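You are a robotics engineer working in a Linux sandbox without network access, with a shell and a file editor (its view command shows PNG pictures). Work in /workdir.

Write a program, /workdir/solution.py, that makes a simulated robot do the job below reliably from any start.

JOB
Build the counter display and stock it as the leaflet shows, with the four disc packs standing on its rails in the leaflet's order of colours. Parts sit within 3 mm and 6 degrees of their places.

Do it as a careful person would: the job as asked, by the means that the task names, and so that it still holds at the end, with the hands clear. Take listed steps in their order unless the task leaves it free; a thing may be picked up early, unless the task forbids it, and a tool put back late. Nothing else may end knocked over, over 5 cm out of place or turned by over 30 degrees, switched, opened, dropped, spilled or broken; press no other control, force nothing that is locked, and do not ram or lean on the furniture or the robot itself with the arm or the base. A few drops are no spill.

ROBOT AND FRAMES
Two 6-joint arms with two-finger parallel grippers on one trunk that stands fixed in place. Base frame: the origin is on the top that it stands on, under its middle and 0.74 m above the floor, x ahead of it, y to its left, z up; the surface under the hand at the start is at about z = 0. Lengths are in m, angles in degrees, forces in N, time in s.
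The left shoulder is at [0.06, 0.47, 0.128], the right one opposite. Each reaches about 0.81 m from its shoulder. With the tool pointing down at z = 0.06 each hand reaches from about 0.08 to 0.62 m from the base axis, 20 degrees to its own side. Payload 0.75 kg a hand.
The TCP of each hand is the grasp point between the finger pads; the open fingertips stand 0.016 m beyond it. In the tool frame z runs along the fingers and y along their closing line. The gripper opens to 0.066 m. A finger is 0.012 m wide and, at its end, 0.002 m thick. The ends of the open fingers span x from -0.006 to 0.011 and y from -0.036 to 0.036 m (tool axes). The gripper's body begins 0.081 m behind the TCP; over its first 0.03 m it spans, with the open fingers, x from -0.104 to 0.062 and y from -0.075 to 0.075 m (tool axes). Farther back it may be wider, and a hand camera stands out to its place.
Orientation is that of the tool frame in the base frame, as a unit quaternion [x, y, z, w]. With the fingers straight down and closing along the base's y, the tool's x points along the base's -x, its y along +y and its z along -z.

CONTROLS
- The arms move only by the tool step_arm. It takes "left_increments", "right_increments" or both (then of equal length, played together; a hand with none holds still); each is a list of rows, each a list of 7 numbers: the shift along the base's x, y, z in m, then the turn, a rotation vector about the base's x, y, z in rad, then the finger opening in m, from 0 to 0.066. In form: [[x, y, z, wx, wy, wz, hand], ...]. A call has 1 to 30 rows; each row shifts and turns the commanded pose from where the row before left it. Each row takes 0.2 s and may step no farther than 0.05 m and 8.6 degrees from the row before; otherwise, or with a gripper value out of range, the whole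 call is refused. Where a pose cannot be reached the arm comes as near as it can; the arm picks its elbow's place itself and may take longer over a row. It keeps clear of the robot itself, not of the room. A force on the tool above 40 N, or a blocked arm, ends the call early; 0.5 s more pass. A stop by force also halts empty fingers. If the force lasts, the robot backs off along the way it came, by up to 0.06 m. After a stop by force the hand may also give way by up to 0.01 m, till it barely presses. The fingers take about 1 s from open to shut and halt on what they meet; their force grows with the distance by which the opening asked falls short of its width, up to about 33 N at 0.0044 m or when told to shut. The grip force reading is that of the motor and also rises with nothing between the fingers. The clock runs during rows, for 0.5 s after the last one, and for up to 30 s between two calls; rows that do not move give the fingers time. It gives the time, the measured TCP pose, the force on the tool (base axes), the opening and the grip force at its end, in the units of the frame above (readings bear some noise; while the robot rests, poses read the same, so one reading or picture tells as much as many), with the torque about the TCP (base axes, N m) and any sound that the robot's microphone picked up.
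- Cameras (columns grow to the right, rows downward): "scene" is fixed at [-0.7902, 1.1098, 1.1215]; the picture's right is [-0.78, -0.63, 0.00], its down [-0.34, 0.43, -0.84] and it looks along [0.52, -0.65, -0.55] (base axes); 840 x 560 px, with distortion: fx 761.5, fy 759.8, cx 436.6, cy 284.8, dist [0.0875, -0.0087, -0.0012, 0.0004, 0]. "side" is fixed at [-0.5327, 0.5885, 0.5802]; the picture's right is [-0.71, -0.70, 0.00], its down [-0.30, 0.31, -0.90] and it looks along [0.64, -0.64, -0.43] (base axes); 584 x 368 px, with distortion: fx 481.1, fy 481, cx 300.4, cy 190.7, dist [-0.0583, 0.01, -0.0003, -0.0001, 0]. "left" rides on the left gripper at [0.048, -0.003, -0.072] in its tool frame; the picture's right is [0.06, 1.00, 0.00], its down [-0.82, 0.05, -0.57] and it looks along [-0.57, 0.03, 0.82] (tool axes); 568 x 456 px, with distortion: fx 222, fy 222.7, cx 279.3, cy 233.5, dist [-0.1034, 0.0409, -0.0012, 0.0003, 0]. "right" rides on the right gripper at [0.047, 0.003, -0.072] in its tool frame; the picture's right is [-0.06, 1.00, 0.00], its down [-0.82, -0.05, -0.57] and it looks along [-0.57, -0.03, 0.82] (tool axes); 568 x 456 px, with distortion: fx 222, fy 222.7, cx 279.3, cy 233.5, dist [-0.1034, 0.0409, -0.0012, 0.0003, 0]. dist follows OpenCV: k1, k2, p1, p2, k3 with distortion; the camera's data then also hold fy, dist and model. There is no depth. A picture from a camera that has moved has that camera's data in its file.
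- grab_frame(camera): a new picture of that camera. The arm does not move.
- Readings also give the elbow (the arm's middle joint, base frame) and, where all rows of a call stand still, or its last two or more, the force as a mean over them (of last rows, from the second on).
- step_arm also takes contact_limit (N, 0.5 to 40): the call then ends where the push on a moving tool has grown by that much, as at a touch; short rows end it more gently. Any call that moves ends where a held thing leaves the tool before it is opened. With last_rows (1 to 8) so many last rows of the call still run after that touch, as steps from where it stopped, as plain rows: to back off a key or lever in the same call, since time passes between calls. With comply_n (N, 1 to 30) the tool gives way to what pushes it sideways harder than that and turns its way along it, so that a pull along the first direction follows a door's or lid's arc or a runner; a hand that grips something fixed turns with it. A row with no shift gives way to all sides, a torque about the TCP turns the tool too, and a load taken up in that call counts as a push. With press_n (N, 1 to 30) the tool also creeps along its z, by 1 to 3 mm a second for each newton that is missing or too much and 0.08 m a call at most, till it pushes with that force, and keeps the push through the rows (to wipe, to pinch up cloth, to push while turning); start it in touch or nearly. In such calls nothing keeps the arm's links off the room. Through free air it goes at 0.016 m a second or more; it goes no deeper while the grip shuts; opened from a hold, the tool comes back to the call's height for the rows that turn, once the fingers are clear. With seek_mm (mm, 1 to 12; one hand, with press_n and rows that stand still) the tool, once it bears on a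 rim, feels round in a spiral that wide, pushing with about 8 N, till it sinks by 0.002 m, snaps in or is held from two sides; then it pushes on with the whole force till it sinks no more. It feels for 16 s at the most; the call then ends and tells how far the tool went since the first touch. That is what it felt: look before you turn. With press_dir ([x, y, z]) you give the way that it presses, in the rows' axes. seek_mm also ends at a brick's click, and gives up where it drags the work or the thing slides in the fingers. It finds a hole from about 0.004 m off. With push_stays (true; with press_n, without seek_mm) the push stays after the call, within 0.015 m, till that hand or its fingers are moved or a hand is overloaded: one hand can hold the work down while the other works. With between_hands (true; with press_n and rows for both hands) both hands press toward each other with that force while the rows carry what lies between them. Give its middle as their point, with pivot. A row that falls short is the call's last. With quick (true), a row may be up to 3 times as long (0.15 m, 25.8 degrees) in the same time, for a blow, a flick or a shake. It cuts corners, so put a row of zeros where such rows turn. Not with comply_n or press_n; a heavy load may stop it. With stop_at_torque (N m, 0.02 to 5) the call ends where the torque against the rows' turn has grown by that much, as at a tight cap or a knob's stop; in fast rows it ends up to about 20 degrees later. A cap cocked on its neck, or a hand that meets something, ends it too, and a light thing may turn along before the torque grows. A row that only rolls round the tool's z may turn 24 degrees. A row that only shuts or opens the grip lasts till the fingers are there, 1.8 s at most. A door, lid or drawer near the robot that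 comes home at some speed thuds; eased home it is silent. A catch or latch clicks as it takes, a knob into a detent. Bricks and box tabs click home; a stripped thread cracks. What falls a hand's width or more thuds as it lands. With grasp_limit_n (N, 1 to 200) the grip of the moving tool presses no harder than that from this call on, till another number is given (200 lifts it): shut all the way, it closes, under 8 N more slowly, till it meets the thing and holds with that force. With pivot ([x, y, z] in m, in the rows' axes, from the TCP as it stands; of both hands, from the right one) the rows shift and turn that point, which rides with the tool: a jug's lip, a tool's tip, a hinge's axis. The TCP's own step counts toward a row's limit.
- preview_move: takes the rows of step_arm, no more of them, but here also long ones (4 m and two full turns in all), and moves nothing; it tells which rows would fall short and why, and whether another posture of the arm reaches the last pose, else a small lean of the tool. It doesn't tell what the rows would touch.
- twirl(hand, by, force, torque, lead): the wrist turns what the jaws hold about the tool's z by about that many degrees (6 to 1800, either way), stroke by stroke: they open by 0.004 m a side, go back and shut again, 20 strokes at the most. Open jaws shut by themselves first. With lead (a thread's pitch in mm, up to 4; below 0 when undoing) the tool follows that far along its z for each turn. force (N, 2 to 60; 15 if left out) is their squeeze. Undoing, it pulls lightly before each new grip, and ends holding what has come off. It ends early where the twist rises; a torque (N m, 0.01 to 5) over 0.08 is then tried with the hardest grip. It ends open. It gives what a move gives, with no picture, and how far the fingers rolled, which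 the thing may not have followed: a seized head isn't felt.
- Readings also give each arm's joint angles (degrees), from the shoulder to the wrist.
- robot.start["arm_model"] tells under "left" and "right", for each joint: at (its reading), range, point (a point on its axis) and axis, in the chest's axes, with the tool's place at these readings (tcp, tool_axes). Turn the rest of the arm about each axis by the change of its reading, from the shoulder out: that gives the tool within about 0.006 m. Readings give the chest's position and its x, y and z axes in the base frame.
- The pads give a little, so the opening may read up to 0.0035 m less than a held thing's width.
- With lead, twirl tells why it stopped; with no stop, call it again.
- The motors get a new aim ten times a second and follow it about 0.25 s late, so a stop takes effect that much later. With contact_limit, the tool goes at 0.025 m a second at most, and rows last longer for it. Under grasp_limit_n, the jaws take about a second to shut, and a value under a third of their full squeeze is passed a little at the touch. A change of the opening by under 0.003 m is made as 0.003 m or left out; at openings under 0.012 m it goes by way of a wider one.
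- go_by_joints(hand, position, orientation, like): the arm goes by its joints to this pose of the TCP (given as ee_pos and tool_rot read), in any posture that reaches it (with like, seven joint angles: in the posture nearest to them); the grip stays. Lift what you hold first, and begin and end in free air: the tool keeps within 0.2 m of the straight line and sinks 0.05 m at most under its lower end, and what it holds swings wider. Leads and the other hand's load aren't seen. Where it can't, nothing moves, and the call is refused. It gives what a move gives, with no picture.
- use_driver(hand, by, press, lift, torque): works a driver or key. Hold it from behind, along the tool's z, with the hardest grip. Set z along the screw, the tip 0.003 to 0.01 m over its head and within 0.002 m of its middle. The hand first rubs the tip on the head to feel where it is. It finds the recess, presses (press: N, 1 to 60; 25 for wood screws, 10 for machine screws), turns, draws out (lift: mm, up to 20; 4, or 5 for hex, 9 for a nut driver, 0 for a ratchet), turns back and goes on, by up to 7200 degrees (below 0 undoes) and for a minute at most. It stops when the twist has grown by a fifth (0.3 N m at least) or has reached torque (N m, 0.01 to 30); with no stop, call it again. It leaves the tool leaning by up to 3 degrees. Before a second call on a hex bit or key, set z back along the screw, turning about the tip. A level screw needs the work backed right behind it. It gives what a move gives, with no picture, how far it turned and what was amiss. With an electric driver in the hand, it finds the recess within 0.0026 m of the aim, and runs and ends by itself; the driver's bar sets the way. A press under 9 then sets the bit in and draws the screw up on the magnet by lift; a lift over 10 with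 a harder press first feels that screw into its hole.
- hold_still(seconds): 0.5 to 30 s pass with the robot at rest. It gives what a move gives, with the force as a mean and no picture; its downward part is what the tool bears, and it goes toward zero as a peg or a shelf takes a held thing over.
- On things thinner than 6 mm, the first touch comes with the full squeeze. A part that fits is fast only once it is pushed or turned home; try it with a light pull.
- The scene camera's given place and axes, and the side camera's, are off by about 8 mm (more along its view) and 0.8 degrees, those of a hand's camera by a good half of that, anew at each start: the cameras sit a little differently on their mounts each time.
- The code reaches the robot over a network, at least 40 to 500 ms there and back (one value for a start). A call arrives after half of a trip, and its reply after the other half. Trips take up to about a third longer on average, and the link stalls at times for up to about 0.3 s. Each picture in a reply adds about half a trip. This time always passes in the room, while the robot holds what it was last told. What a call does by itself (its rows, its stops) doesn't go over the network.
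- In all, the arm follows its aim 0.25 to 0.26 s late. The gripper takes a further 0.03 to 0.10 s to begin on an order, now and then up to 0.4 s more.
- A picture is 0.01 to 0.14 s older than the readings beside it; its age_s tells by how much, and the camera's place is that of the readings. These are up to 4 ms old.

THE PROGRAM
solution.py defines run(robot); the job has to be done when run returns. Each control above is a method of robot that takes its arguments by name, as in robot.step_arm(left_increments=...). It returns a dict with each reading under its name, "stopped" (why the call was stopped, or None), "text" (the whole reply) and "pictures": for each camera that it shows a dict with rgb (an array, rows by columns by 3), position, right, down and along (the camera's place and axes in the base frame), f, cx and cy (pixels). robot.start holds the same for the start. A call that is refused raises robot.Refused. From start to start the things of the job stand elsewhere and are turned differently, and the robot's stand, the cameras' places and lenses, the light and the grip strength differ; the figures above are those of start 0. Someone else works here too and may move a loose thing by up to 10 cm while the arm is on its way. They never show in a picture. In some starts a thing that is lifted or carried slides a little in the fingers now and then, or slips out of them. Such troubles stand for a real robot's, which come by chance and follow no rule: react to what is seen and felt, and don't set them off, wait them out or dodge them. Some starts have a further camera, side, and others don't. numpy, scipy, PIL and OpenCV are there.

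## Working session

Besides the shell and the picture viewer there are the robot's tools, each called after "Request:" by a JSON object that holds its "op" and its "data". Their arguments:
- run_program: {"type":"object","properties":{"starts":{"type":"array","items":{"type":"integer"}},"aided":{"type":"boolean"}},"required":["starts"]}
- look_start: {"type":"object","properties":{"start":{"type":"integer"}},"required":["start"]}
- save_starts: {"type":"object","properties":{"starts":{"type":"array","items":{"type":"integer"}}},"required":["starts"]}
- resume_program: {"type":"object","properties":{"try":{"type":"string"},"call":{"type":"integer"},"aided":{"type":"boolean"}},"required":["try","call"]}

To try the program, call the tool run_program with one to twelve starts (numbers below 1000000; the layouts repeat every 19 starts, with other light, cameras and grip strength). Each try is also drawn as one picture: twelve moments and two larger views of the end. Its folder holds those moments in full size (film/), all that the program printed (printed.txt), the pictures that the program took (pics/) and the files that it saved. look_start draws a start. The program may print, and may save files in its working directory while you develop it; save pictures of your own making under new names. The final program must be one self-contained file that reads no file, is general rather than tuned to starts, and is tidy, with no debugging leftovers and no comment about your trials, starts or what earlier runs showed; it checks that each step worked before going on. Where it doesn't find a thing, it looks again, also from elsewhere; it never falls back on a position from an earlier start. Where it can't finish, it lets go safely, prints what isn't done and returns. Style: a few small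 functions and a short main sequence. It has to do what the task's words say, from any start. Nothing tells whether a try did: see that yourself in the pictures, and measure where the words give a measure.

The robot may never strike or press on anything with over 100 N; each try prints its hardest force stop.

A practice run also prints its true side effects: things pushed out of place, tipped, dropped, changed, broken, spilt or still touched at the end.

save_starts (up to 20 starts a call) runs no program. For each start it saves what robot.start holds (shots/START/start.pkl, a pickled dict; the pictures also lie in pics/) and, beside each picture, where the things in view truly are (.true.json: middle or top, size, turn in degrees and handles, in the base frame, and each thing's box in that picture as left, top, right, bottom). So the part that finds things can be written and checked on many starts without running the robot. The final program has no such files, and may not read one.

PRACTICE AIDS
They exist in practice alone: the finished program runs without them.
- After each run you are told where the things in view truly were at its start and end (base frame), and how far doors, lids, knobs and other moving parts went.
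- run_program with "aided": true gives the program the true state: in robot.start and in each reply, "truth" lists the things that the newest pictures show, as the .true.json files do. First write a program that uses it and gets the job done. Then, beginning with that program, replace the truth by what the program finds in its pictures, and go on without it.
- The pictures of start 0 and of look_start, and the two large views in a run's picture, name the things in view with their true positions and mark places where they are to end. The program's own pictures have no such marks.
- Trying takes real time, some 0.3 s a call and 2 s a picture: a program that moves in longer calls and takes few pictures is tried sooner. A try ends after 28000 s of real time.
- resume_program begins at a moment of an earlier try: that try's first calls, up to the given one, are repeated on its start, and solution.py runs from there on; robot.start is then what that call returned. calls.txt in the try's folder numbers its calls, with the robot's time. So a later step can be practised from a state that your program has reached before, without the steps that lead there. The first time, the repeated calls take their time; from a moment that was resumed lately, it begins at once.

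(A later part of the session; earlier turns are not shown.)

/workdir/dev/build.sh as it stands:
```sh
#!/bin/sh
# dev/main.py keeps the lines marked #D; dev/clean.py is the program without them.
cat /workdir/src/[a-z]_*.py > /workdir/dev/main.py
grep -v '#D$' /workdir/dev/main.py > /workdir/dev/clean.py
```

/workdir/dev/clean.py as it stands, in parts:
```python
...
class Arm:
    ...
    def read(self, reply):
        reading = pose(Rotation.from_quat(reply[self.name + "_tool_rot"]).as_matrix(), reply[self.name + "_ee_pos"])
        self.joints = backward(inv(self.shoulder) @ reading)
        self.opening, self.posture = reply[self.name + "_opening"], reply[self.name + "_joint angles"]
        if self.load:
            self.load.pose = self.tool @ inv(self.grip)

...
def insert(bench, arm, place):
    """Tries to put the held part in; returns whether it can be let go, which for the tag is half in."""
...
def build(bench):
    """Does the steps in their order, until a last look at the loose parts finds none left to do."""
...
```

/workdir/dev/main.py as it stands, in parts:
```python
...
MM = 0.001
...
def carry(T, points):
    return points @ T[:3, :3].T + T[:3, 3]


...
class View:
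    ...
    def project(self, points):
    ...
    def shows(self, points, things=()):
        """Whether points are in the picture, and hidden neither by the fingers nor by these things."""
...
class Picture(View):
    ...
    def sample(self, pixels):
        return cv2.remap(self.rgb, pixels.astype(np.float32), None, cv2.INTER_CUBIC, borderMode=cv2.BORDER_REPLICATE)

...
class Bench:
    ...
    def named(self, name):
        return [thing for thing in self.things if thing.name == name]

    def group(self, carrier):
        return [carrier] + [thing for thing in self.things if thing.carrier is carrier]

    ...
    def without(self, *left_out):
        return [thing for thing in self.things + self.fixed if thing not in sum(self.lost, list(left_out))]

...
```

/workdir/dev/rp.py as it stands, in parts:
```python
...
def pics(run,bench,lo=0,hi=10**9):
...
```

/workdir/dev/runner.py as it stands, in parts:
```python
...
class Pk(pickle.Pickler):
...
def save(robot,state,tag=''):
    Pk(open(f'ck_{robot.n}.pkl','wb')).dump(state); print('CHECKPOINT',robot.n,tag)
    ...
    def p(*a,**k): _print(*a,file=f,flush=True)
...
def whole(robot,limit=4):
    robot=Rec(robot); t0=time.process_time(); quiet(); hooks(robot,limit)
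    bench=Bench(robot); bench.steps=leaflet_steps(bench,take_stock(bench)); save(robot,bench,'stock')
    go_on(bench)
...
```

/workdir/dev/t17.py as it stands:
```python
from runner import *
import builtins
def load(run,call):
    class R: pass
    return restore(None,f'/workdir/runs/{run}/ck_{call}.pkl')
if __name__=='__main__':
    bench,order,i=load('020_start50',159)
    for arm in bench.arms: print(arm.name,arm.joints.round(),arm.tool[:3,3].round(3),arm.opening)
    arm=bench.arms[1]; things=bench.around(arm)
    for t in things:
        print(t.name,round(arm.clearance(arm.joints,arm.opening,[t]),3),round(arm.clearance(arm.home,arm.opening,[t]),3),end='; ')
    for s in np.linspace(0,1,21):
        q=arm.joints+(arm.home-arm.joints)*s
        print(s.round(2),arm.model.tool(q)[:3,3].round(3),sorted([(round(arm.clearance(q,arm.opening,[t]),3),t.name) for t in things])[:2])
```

Request:
{"op": "run_program", "data": {"starts": [84,85,86,87,88,89]}}

```text
start 84: the program ran to its end; ended at 1394 s after 461 calls; force stops 0; side effects: none; picture: runs/037_start84/film.png
truly, at the start (base frame, m): display base middle [0.3, 0.028, 0.011], turned -89.0 degrees; display side middle [0.356, 0.321, 0.069], turned -86.0 degrees; display side middle [0.359, 0.266, 0.069], turned -86.0 degrees; price tag middle [0.358, 0.214, 0.025], turned -86.0 degrees; header sign middle [0.098, 0.186, 0.035], turned -126.0 degrees; beaded rail middle [0.195, -0.259, 0.019], turned -78.0 degrees; beaded rail middle [0.246, -0.248, 0.019], turned -78.0 degrees; disc pack middle [0.195, -0.027, 0.035], turned -173.0 degrees; disc pack middle [0.125, -0.018, 0.035], turned 108.0 degrees; disc pack middle [0.25, -0.429, 0.035], turned -37.0 degrees; disc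 pack middle [0.446, -0.363, 0.035], turned 31.0 degrees; leaflet middle [0.567, 0.07, 0.133], turned -88.0 degrees; parts rack middle [0.354, 0.266, 0.01], turned -86.0 degrees; pack rest middle [0.37, -0.245, 0.007], turned -90.0 degrees; rail rest middle [0.22, -0.254, 0.011], turned -78.0 degrees; sign rest middle [0.098, 0.186, 0.008], turned -126.0 degrees
truly, at the end (base frame, m): display base middle [0.298, 0.031, 0.011], turned -89.0 degrees; display side middle [0.308, -0.066, 0.071], turned -89.0 degrees; display side middle [0.305, 0.128, 0.071], turned -89.0 degrees; price tag middle [0.239, 0.03, 0.027], turned -89.0 degrees; header sign middle [0.351, 0.032, 0.13], turned 91.0 degrees; beaded rail middle [0.316, 0.032, 0.042], turned -89.0 degrees; beaded rail middle [0.267, 0.031, 0.042], turned 91.0 degrees; disc pack middle [0.291, 0.094, 0.073], turned -89.0 degrees; disc pack middle [0.291, 0.053, 0.073], turned 91.0 degrees; disc pack middle [0.292, 0.01, 0.073], turned -89.0 degrees; disc pack middle [0.292, -0.031, 0.073], turned 91.0 degrees; rail rest middle [0.22, -0.254, 0.011], turned -78.0 degrees; parts rack middle [0.353, 0.27, 0.01], turned -87.0 degrees; pack rest middle [0.37, -0.245, 0.007], turned -90.0 degrees; clamp bar middle [0.215, -0.67, 0.016], turned -90.0 degrees; sign rest middle [0.099, 0.185, 0.008], turned -126.0 degrees
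The display is built and stocked: pink, white, yellow, green

start 85: the program ran to its end; ended at 1635 s after 491 calls; force stops 0; side effects: none; picture: runs/037_start85/film.png
truly, at the start (base frame, m): display base middle [0.219, -0.027, 0.011], turned -146.0 degrees; display side middle [0.417, 0.304, 0.069], turned -86.0 degrees; display side middle [0.421, 0.249, 0.069], turned -86.0 degrees; price tag middle [0.42, 0.197, 0.025], turned -86.0 degrees; header sign middle [0.291, 0.272, 0.035], turned -66.0 degrees; beaded rail middle [0.264, -0.301, 0.019], turned -85.0 degrees; beaded rail middle [0.316, -0.297, 0.019], turned -85.0 degrees; disc pack middle [0.536, -0.453, 0.035], turned -123.0 degrees; disc pack middle [0.43, -0.065, 0.035], turned -136.0 degrees; disc pack middle [0.53, -0.378, 0.035], turned -73.0 degrees; disc pack middle [0.145, -0.229, 0.035], turned 8.0 degrees; parts rack middle [0.416, 0.249, 0.01], turned -86.0 degrees; sign rest middle [0.291, 0.272, 0.008], turned -66.0 degrees; rail rest middle [0.289, -0.299, 0.011], turned -85.0 degrees; pack rest middle [0.42, -0.295, 0.007], turned -90.0 degrees; leaflet middle [0.617, 0.02, 0.133], turned -88.0 degrees
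truly, at the end (base frame, m): display base middle [0.22, -0.026, 0.011], turned -146.0 degrees; display side middle [0.144, -0.086, 0.071], turned -146.0 degrees; display side middle [0.306, 0.022, 0.071], turned -146.0 degrees; price tag middle [0.188, 0.024, 0.027], turned -146.0 degrees; header sign middle [0.25, -0.069, 0.13], turned -146.0 degrees; beaded rail middle [0.23, -0.04, 0.042], turned 34.0 degrees; beaded rail middle [0.203, 0.001, 0.042], turned -146.0 degrees; disc pack middle [0.27, 0.016, 0.073], turned 34.0 degrees; disc pack middle [0.234, -0.007, 0.073], turned -146.0 degrees; disc pack middle [0.2, -0.03, 0.073], turned 34.0 degrees; disc pack middle [0.165, -0.053, 0.073], turned -146.0 degrees; rail rest middle [0.289, -0.299, 0.011], turned -85.0 degrees; sign rest middle [0.286, 0.27, 0.008], turned -67.0 degrees; pack rest middle [0.42, -0.295, 0.007], turned -90.0 degrees; parts rack middle [0.414, 0.252, 0.01], turned -86.0 degrees; clamp bar middle [0.265, -0.72, 0.016], turned -90.0 degrees
The display is built and stocked: pink, white, yellow, green

start 86: the program ran to its end; ended at 1441 s after 498 calls; force stops 0; side effects: none; picture: runs/037_start86/film.png
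truly, at the start (base frame, m): display base middle [0.327, 0.02, 0.011], turned -98.0 degrees; display side middle [0.392, 0.348, 0.069], turned -110.0 degrees; display side middle [0.374, 0.297, 0.069], turned -110.0 degrees; price tag middle [0.351, 0.25, 0.025], turned -110.0 degrees; header sign middle [0.191, 0.203, 0.035], turned -84.0 degrees; beaded rail middle [0.223, -0.243, 0.019], turned -95.0 degrees; beaded rail middle [0.275, -0.247, 0.019], turned -95.0 degrees; disc pack middle [0.089, -0.141, 0.035], turned -40.0 degrees; disc pack middle [0.434, -0.179, 0.035], turned -17.0 degrees; disc pack middle [0.514, -0.241, 0.035], turned -98.0 degrees; disc pack middle [0.142, 0.012, 0.035], turned 74.0 degrees; pack rest middle [0.37, -0.245, 0.007], turned -90.0 degrees; rail rest middle [0.248, -0.245, 0.011], turned -95.0 degrees; leaflet middle [0.569, 0.02, 0.133], turned -90.0 degrees; sign rest middle [0.191, 0.203, 0.008], turned -84.0 degrees; parts rack middle [0.369, 0.298, 0.01], turned -110.0 degrees
truly, at the end (base frame, m): display base middle [0.327, 0.024, 0.011], turned -97.0 degrees; display side middle [0.323, -0.073, 0.071], turned -97.0 degrees; display side middle [0.347, 0.12, 0.071], turned -97.0 degrees; price tag middle [0.268, 0.032, 0.027], turned -97.0 degrees; header sign middle [0.38, 0.018, 0.13], turned 83.0 degrees; beaded rail middle [0.344, 0.022, 0.042], turned -97.0 degrees; beaded rail middle [0.296, 0.029, 0.042], turned 83.0 degrees; disc pack middle [0.328, 0.087, 0.073], turned -97.0 degrees; disc pack middle [0.323, 0.045, 0.073], turned -96.0 degrees; disc pack middle [0.318, 0.005, 0.073], turned -97.0 degrees; disc pack middle [0.313, -0.036, 0.073], turned -97.0 degrees; parts rack middle [0.37,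 0.301, 0.01], turned -110.0 degrees; rail rest middle [0.248, -0.245, 0.011], turned -95.0 degrees; sign rest middle [0.191, 0.203, 0.008], turned -84.0 degrees; pack rest middle [0.37, -0.245, 0.007], turned -90.0 degrees; clamp bar middle [0.215, -0.67, 0.016], turned -90.0 degrees
The display is built and stocked: pink, white, yellow, green

start 87: the program ran to its end; ended at 1356 s after 451 calls; force stops 0; side effects: none; picture: runs/037_start87/film.png
truly, at the start (base frame, m): display base middle [0.245, 0.012, 0.011], turned 157.0 degrees; display side middle [0.34, 0.317, 0.069], turned -59.0 degrees; display side middle [0.368, 0.27, 0.069], turned -59.0 degrees; price tag middle [0.39, 0.222, 0.025], turned -59.0 degrees; header sign middle [0.211, 0.316, 0.035], turned -99.0 degrees; beaded rail middle [0.215, -0.245, 0.019], turned -90.0 degrees; beaded rail middle [0.267, -0.245, 0.019], turned -90.0 degrees; disc pack middle [0.467, -0.441, 0.035], turned 178.0 degrees; disc pack middle [0.487, -0.271, 0.035], turned 151.0 degrees; disc pack middle [0.318, -0.31, 0.035], turned 14.0 degrees; disc pack middle [0.114, -0.158, 0.035], turned 86.0 degrees; pack rest middle [0.37, -0.245, 0.007], turned -90.0 degrees; rail rest middle [0.24, -0.245, 0.011], turned -90.0 degrees; parts rack middle [0.364, 0.267, 0.01], turned -59.0 degrees; leaflet middle [0.556, 0.002, 0.133], turned -91.0 degrees; sign rest middle [0.211, 0.316, 0.008], turned -99.0 degrees
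truly, at the end (base frame, m): display base middle [0.245, 0.01, 0.011], turned 157.0 degrees; display side middle [0.153, 0.042, 0.071], turned 157.0 degrees; display side middle [0.331, -0.035, 0.071], turned 157.0 degrees; price tag middle [0.268, 0.065, 0.027], turned 157.0 degrees; header sign middle [0.224, -0.038, 0.13], turned 157.0 degrees; beaded rail middle [0.238, -0.006, 0.042], turned -23.0 degrees; beaded rail middle [0.258, 0.039, 0.042], turned -23.0 degrees; disc pack middle [0.305, -0.008, 0.073], turned 157.0 degrees; disc pack middle [0.267, 0.009, 0.073], turned -23.0 degrees; disc pack middle [0.229, 0.025, 0.073], turned -23.0 degrees; disc pack middle [0.19, 0.042, 0.073], turned 157.0 degrees; sign rest middle [0.211, 0.316, 0.008], turned -99.0 degrees; rail rest middle [0.24, -0.245, 0.011], turned -90.0 degrees; parts rack middle [0.362, 0.269, 0.01], turned -59.0 degrees; pack rest middle [0.37, -0.245, 0.007], turned -90.0 degrees; clamp bar middle [0.215, -0.67, 0.016], turned -90.0 degrees
The display is built and stocked: pink, white, yellow, green

start 88: the program ran to its end; ended at 1630 s after 511 calls; force stops 0; side effects: none; picture: runs/037_start88/film.png
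truly, at the start (base frame, m): display base middle [0.252, 0.024, 0.011], turned -3.0 degrees; display side middle [0.411, 0.274, 0.069], turned -93.0 degrees; display side middle [0.408, 0.219, 0.069], turned -93.0 degrees; price tag middle [0.4, 0.168, 0.025], turned -93.0 degrees; header sign middle [0.209, 0.25, 0.035], turned -99.0 degrees; beaded rail middle [0.191, -0.204, 0.019], turned -119.0 degrees; beaded rail middle [0.236, -0.229, 0.019], turned -119.0 degrees; disc pack middle [0.499, -0.412, 0.035], turned -74.0 degrees; disc pack middle [0.504, -0.262, 0.035], turned 174.0 degrees; disc pack middle [0.383, -0.41, 0.035], turned -115.0 degrees; disc pack middle [0.417, -0.17, 0.04], turned -86.0 degrees; pack rest middle [0.42, -0.198, 0.007], turned -86.0 degrees; parts rack middle [0.403, 0.219, 0.01], turned -93.0 degrees; rail rest middle [0.212, -0.216, 0.011], turned -119.0 degrees; sign rest middle [0.209, 0.25, 0.008], turned -99.0 degrees; leaflet middle [0.592, 0.02, 0.133], turned -93.0 degrees
truly, at the end (base frame, m): display base middle [0.249, 0.022, 0.011], turned -3.0 degrees; display side middle [0.153, 0.035, 0.071], turned -3.0 degrees; display side middle [0.347, 0.024, 0.071], turned -3.0 degrees; price tag middle [0.246, -0.037, 0.027], turned -3.0 degrees; header sign middle [0.252, 0.075, 0.13], turned -3.0 degrees; beaded rail middle [0.251, 0.039, 0.042], turned 177.0 degrees; beaded rail middle [0.248, -0.01, 0.042], turned -3.0 degrees; disc pack middle [0.187, 0.018, 0.073], turned -3.0 degrees; disc pack middle [0.228, 0.016, 0.073], turned 177.0 degrees; disc pack middle [0.27, 0.014, 0.073], turned -3.0 degrees; disc pack middle [0.312, 0.011, 0.073], turned 177.0 degrees; sign rest middle [0.209, 0.25, 0.008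], turned -99.0 degrees; rail rest middle [0.213, -0.217, 0.011], turned -119.0 degrees; clamp bar middle [0.265, -0.67, 0.016], turned -90.0 degrees; punch carrier middle [0.16, -0.67, 0.017], turned -90.0 degrees; parts rack middle [0.402, 0.22, 0.01], turned -93.0 degrees
Looking again, as the right arm was stopped: stopped in row 11 (right hand): the held thing left the tool; the commanded pose is now the measured one.
The display is built and stocked: pink, white, yellow, green

start 89: the program ran to its end; ended at 1345 s after 467 calls; force stops 0; side effects: none; picture: runs/037_start89/film.png
truly, at the start (base frame, m): display base middle [0.363, -0.025, 0.011], turned -91.0 degrees; display side middle [0.419, 0.252, 0.069], turned -94.0 degrees; display side middle [0.415, 0.197, 0.069], turned -94.0 degrees; price tag middle [0.406, 0.146, 0.025], turned -94.0 degrees; header sign middle [0.181, 0.131, 0.035], turned -63.0 degrees; beaded rail middle [0.253, -0.327, 0.019], turned -88.0 degrees; beaded rail middle [0.305, -0.325, 0.019], turned -88.0 degrees; disc pack middle [0.077, -0.088, 0.035], turned -174.0 degrees; disc pack middle [0.493, -0.06, 0.035], turned -171.0 degrees; disc pack middle [0.527, -0.295, 0.035], turned 35.0 degrees; disc pack middle [0.235, -0.131, 0.035], turned 171.0 degrees; parts rack middle [0.41, 0.198, 0.01], turned -94.0 degrees; sign rest middle [0.181, 0.131, 0.008], turned -63.0 degrees; leaflet middle [0.624, -0.014, 0.133], turned -91.0 degrees; rail rest middle [0.279, -0.326, 0.011], turned -88.0 degrees; pack rest middle [0.42, -0.295, 0.007], turned -90.0 degrees
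truly, at the end (base frame, m): display base middle [0.363, -0.025, 0.011], turned -91.0 degrees; display side middle [0.368, -0.123, 0.071], turned -91.0 degrees; display side middle [0.373, 0.071, 0.071], turned -91.0 degrees; price tag middle [0.303, -0.024, 0.027], turned -91.0 degrees; header sign middle [0.415, -0.027, 0.13], turned -91.0 degrees; beaded rail middle [0.38, -0.026, 0.042], turned 89.0 degrees; beaded rail middle [0.331, -0.026, 0.042], turned -91.0 degrees; disc pack middle [0.357, 0.036, 0.073], turned 89.0 degrees; disc pack middle [0.356, -0.004, 0.073], turned -91.0 degrees; disc pack middle [0.355, -0.046, 0.073], turned 89.0 degrees; disc pack middle [0.354, -0.089, 0.073], turned -91.0 degrees; rail rest middle [0.28, -0.326, 0.011], turned -88.0 degrees; pack rest middle [0.42, -0.295, 0.007], turned -90.0 degrees; parts rack middle [0.409, 0.198, 0.01], turned -94.0 degrees; clamp bar middle [0.265, -0.72, 0.016], turned -90.0 degrees; sign rest middle [0.181, 0.13, 0.008], turned -63.0 degrees
The display is built and stocked: pink, white, yellow, green
```

```bash
cd /workdir && cat runs/0[23]*/debug.txt | grep "order" | sed 's/) .*/)/' | sort | uniq -c; ls runs/037_start88 runs/037_start88/film | head -40; grep -n -i "left the tool" runs/037_start88/calls.txt | head
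```

```text
     45    order ('pink', 'white', 'yellow', 'green')
runs/037_start88:
calls.txt
film
film.png
pics
printed.txt
solution.py

runs/037_start88/film:
00_0s.png
01_38s.png
02_86s.png
03_152s.png
04_230s.png
05_379s.png
06_474s.png
07_694s.png
08_966s.png
09_1196s.png
10_1404s.png
11_1630s.png
```

View /workdir/runs/037_start84/film.png

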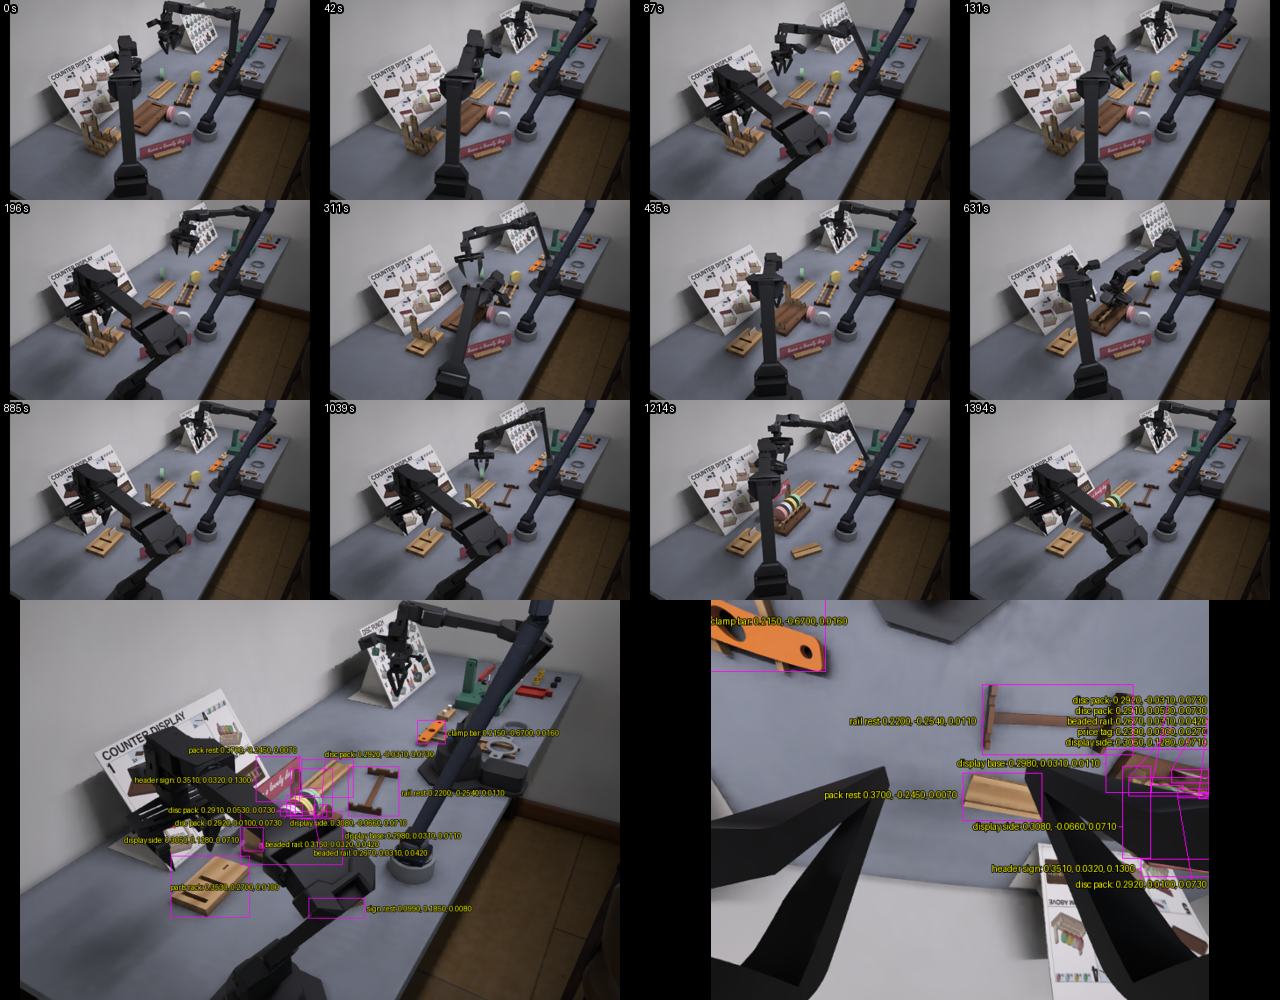

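```bash
cd /workdir && python - <<'E'
import glob,json,numpy as np,cv2
from PIL import Image
fs=sorted(glob.glob('runs/037_start84/pics/*.png'),key=lambda f:int(f.split('/')[-1].split('_')[0]))
hand=[f for f in fs if 'left' in f or 'right' in f]
def score(f,pt):
    d=json.load(open(f[:-4]+'.json')); v=np.array(pt)-d['position']; n=np.linalg.norm(v)
    return v@d['along']/n-1.2*n+0.3*(np.array(d['down'])[2]<-0.2)
a=max(hand[:40],key=lambda f:score(f,(0.53,-0.06,0.09)))
ims=[Image.open(f).convert('RGB').resize((852,684),Image.LANCZOS) for f in (a,hand[-1])]
print(a,hand[-1]); Image.fromarray(np.hstack(ims)).save('v/a.png')
E
```

```text
runs/037_start84/pics/090_right.png runs/037_start84/pics/514_right.png
```

View /workdir/v/a.png

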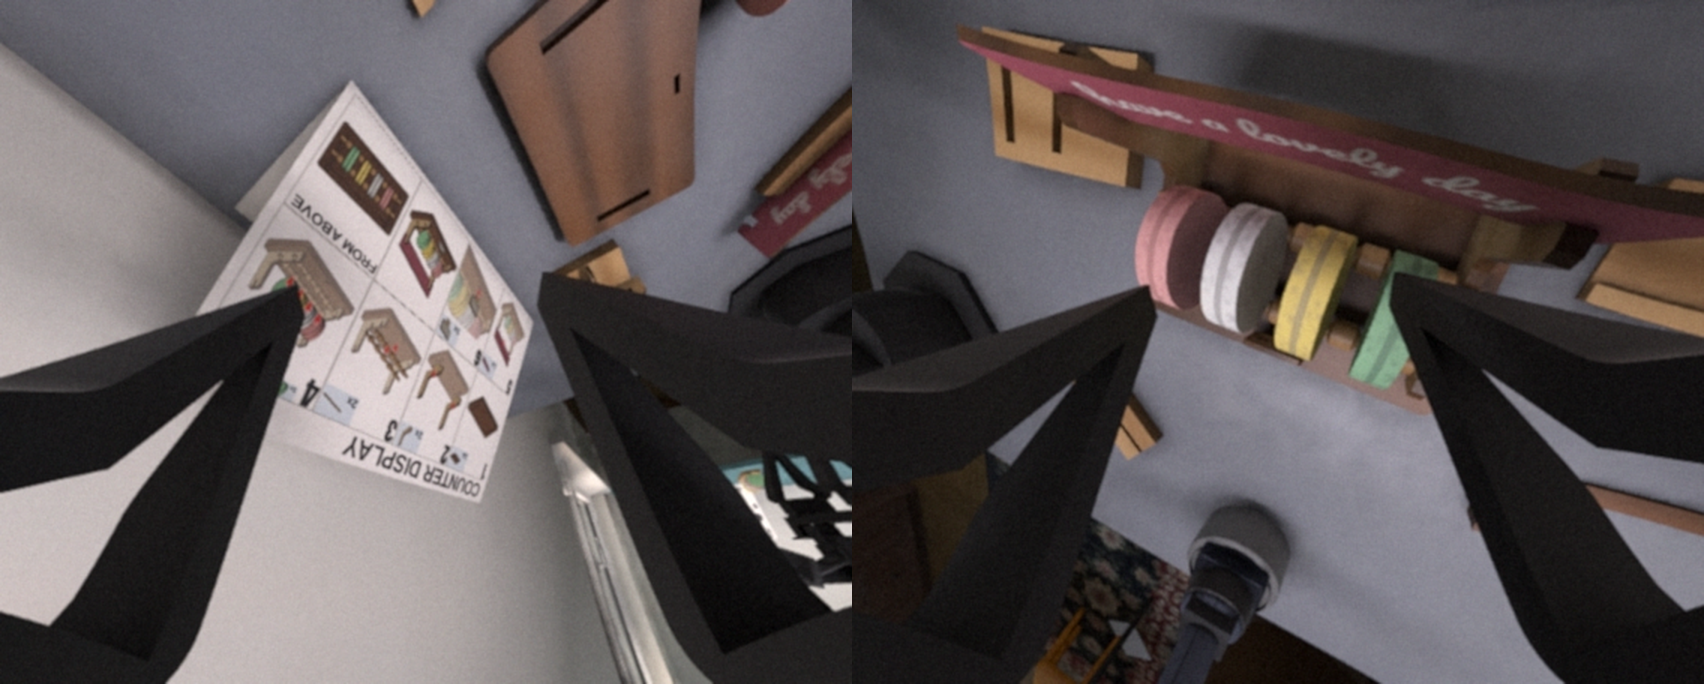

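```bash
cd /workdir/dev && cat > t32.py <<'E'
from rp import *
from t17 import load
import PIL.Image as I
run='033_start75'
import os
run=[r for r in sorted(os.listdir('/workdir/runs')) if r.startswith('033')][0]
cks=sorted(int(f.split('_')[-1][:-4]) for f in glob.glob(f'/workdir/runs/{run}/ck_*.pkl'))
bench=load(run,cks[0]); P=pics(run,bench)
leaf=bench.named('leaflet')[0]
def rect(p,x0,x1,z0,z1,s):
    X,Z=np.meshgrid(np.arange(x0,x1,1/s),np.arange(z1,z0,-1/s))
    pts=carry(leaf.pose,np.stack([X,0*X,Z],-1).reshape(-1,3)*MM)
    return p.sample(p.project(pts).reshape(*X.shape,2)).clip(0,255).astype(np.uint8)
def best(x0,x1,z0,z1):
    pts=carry(leaf.pose,np.array([(x,-1,z) for x in np.linspace(x0,x1,6) for z in np.linspace(z0,z1,6)])*MM)
    def sc(p):
        q=p.project(pts); return p.shows(pts,bench.without(*bench.group(bench.named('plan')[0]),bench.tent)).mean()**6*cv2.contourArea(cv2.convexHull(q.astype(np.float32)))
    return max(P,key=sc)
out=[rect(best(*b),*b,4) for b in ((95,210,10,135),(-10,105,10,135),(95,210,135,260))]
I.fromarray(np.hstack(out)).save('/workdir/v/a.png')
E
python t32.py
```

```text
(no output)
```

View /workdir/v/a.png

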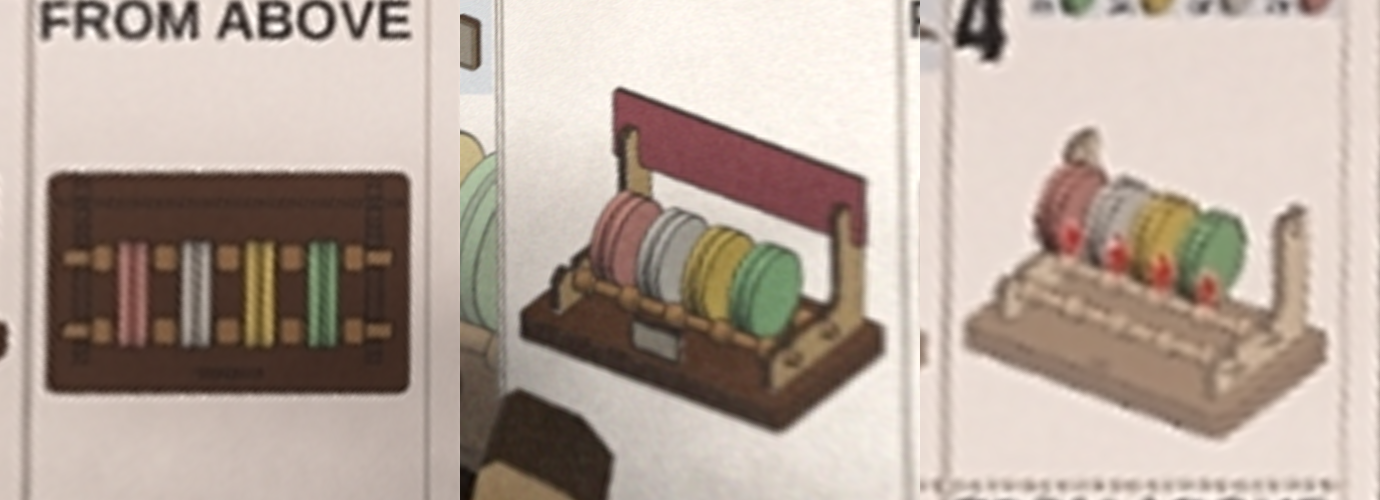

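```bash
cd /workdir
grep -v '#D$' /dev/null; for f in src/*.py; do awk -v f=$f 'length>120 && !/#D$/ {print f":"FNR": "$0}' $f; done; python - <<'E'
import ast
t=ast.parse(open('/workdir/dev/clean.py').read())
F=[n for n in ast.walk(t) if isinstance(n,(ast.FunctionDef,ast.ClassDef))]
print(len(F)); print([ (n.name,n.end_lineno-n.lineno) for n in F if not ast.get_docstring(n) and n.end_lineno-n.lineno>3])
print(sorted([(n.end_lineno-n.lineno+1,n.name) for n in F if isinstance(n,ast.FunctionDef)])[::-1][:15])
E
```

```text
src/d_kin.py:18:     bend = math.acos(min(1, max(-1, (x * x + y * y + z * z - UPPER_ARM ** 2 - FOREARM ** 2) / (2 * UPPER_ARM * FOREARM))))
src/e_arm.py:170:             vias = [raised(start, height, 0), raised(start, height, tuck), raised(goal, height, tuck), raised(goal, height, 0)]
src/f_calib.py:28:     covariance = doubt(picture.camera, slack * spread(8, 8, 8, 3, 3, 3)) + doubt(base.pose, slack * spread(12, 12, 1, 0, 0, 5))
src/g_find.py:48:         total[:, ahead[within]] += np.stack([masks[..., :-1] * weights, weights])[:, pixels[within, 1], pixels[within, 0]]
src/g_find.py:92:         chance, these = votes[layer::CELLS[2], colour].astype(float) ** 2 + 1e-12, (colours[seeds] == colour) & (layers == layer)
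src/g_find.py:93:         poses[these, :2, 3] = RANDOM.choice(CENTRES[layer::CELLS[2], :2], these.sum(), p=chance / chance.sum()) - spots[these, :2]
src/g_find.py:101:         gaps = [things[0].shape.distance(carry(inv(other) @ place, things[0].shape.points[::5])).max() for other, _ in chosen]
src/h_plan.py:14:     """Grips across a part, the fingertips `bite` beyond one of the spots and the hand leaning about their closing line."""
src/h_plan.py:49:     + grips(TAG, 4, "y", [(-17, 0, 10)], (-90, -120), final=False) + grips(TAG, 4, "y", [(17, 0, 10)], (90, 120), final=False)}
src/h_plan.py:53: GRIPS[TAG] += edge_grips(TAG, "y", "x", (44, 0, 12), (16, 0, -7)) + edge_grips(TAG, "y", "z", (41, 0, 5.5), (26, -15, 13), (26, 15, 13))
src/h_plan.py:54: LIKENESSES = {BASE: [np.eye(4)], SIDE: [np.eye(4)], RAIL: spins(15), DISC: spins(10), SIGN: spins(360), TAG: [np.eye(4)]}
src/h_plan.py:85:             score = (1 - grip.cost) * ease(arm, [(tool, opening), (tool @ shift(z=-25), opening), (tool @ BACK, opening),
src/h_plan.py:152:         others = things + [Thing(base.name, base.shape, base.pose)] + [Thing("part", shape, base.pose @ at) for shape, at in built]
src/h_plan.py:154:         worst = min(worst, max((a.score * b.score * (a.grip is b.grip if a.arm is b.arm else 0.3 * (part.shape is not TAG))
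src/h_plan.py:173:                 and ease(hold.arm, [(at(step) @ hold.grip.tool @ T, hold.grip.loose) for T in (np.eye(4), BACK)], things) > 0.3:
src/i_bench.py:5: UNKNOWN = Thing("unknown", Shape(None, slab("xyz", 0, 145, -100, 720, -700, 700), slab("xyz", 0, 270, 450, 720, -700, 700),
src/i_bench.py:151:             carried(Thing("rack", RACK, shift(z=20)), ("side", SIDE, shift(-55, 0, 20)), ("side", SIDE, shift(0, 0, 20)),
src/i_bench.py:154:             carried(Thing("rail rest", RAIL_REST, np.eye(4)), ("rail", RAIL, shift(0, -26, 19)), ("rail", RAIL, shift(0, 26, 19))),
src/j_handle.py:48:     for thing, sizes in ((part.carrier or part, spread(4, 4, 0.5, 0.4, 0.4, 2)), (part, spread(1.5, 1.5, 0.3, 1, 1, 1))):
src/j_handle.py:63:         motion, match, _ = align(pictures, [part], doubt(arm.tool @ shift(5, 0, 10), sizes), bench.without(part) + bench.hands())
src/k_job.py:9:     """One of the leaflet's steps: a place on the base, the parts that may go there, and the one that is seen to sit there."""
src/k_job.py:26:     return [arm.load for arm in bench.arms if arm.load] or [part for part in step.parts if part.carrier is not bench.base]
src/k_job.py:46:                 score = workability(bench.arms, Thing(base.name, BASE, path[-1]), jobs, things, best[0] * handicap) / handicap
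168
[('turn', 6), ('Thing', 7), ('Picture', 22), ('Arm', 150), ('Bench', 113), ('hand_over', 9), ('leaflet_steps', 6), ('release_base', 6), ('run', 8), ('__init__', 5), ('inside', 4), ('distance', 6), ('__init__', 12), ('project', 8), ('silhouette', 5), ('__init__', 11), ('read', 5), ('misses', 4), ('score', 4), ('jostle', 4), ('__init__', 7), ('travel', 5), ('raised', 4)]
[(35, 'propose'), (33, 'feel_in'), (29, 'align'), (24, 'drive'), (23, 'inspect'), (22, 'tuck_in'), (21, 'route'), (21, 'meeting'), (21, 'fit'), (20, 'withdraw'), (19, 'search'), (19, 'fit_arms'), (19, 'best_drag'), (18, 'set_in'), (17, 'tour')]
```

```bash
cd /workdir && cat dev/rec.py; cat > solution.py <<'E'
import sys; sys.path.insert(0,'/workdir/dev')
from runner import *
def run(robot):
    whole(robot,limit=9)
E
cp dev/clean.py /tmp/clean_037.py
```

```text
import json,pickle,os,time
class Rec:
    """Logs calls and pictures."""
    def __init__(s,robot):
        s.r=robot; s.start=robot.start; s.Refused=robot.Refused; s.n=0; s.log=open('log.jsonl','w'); s.last=robot.start; s.note={}
        os.makedirs('my',exist_ok=True); pickle.dump(robot.start,open('start.pkl','wb'))
    def __getattr__(s,name):
        def f(**k):
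            r=getattr(s.r,name)(**k); s.n+=1
            if 'left_ee_pos' in r: s.last=r
            d={a:b for a,b in r.items() if a not in('pictures','arm_model')}; d.update(n=s.n,call=name,args=k,**s.note)
            s.log.write(json.dumps(d,default=lambda o:o.tolist())+'\n'); s.log.flush()
            if name=='step_arm':
                ex=[l for l in r['text'].split('\n') if l.split(':')[0] not in s.start and 'joints allow' not in l and 'mean force' not in l]
                if r['stopped'] or ex: print('  !',s.n,r['stopped'],ex)
            return r
        return f
```

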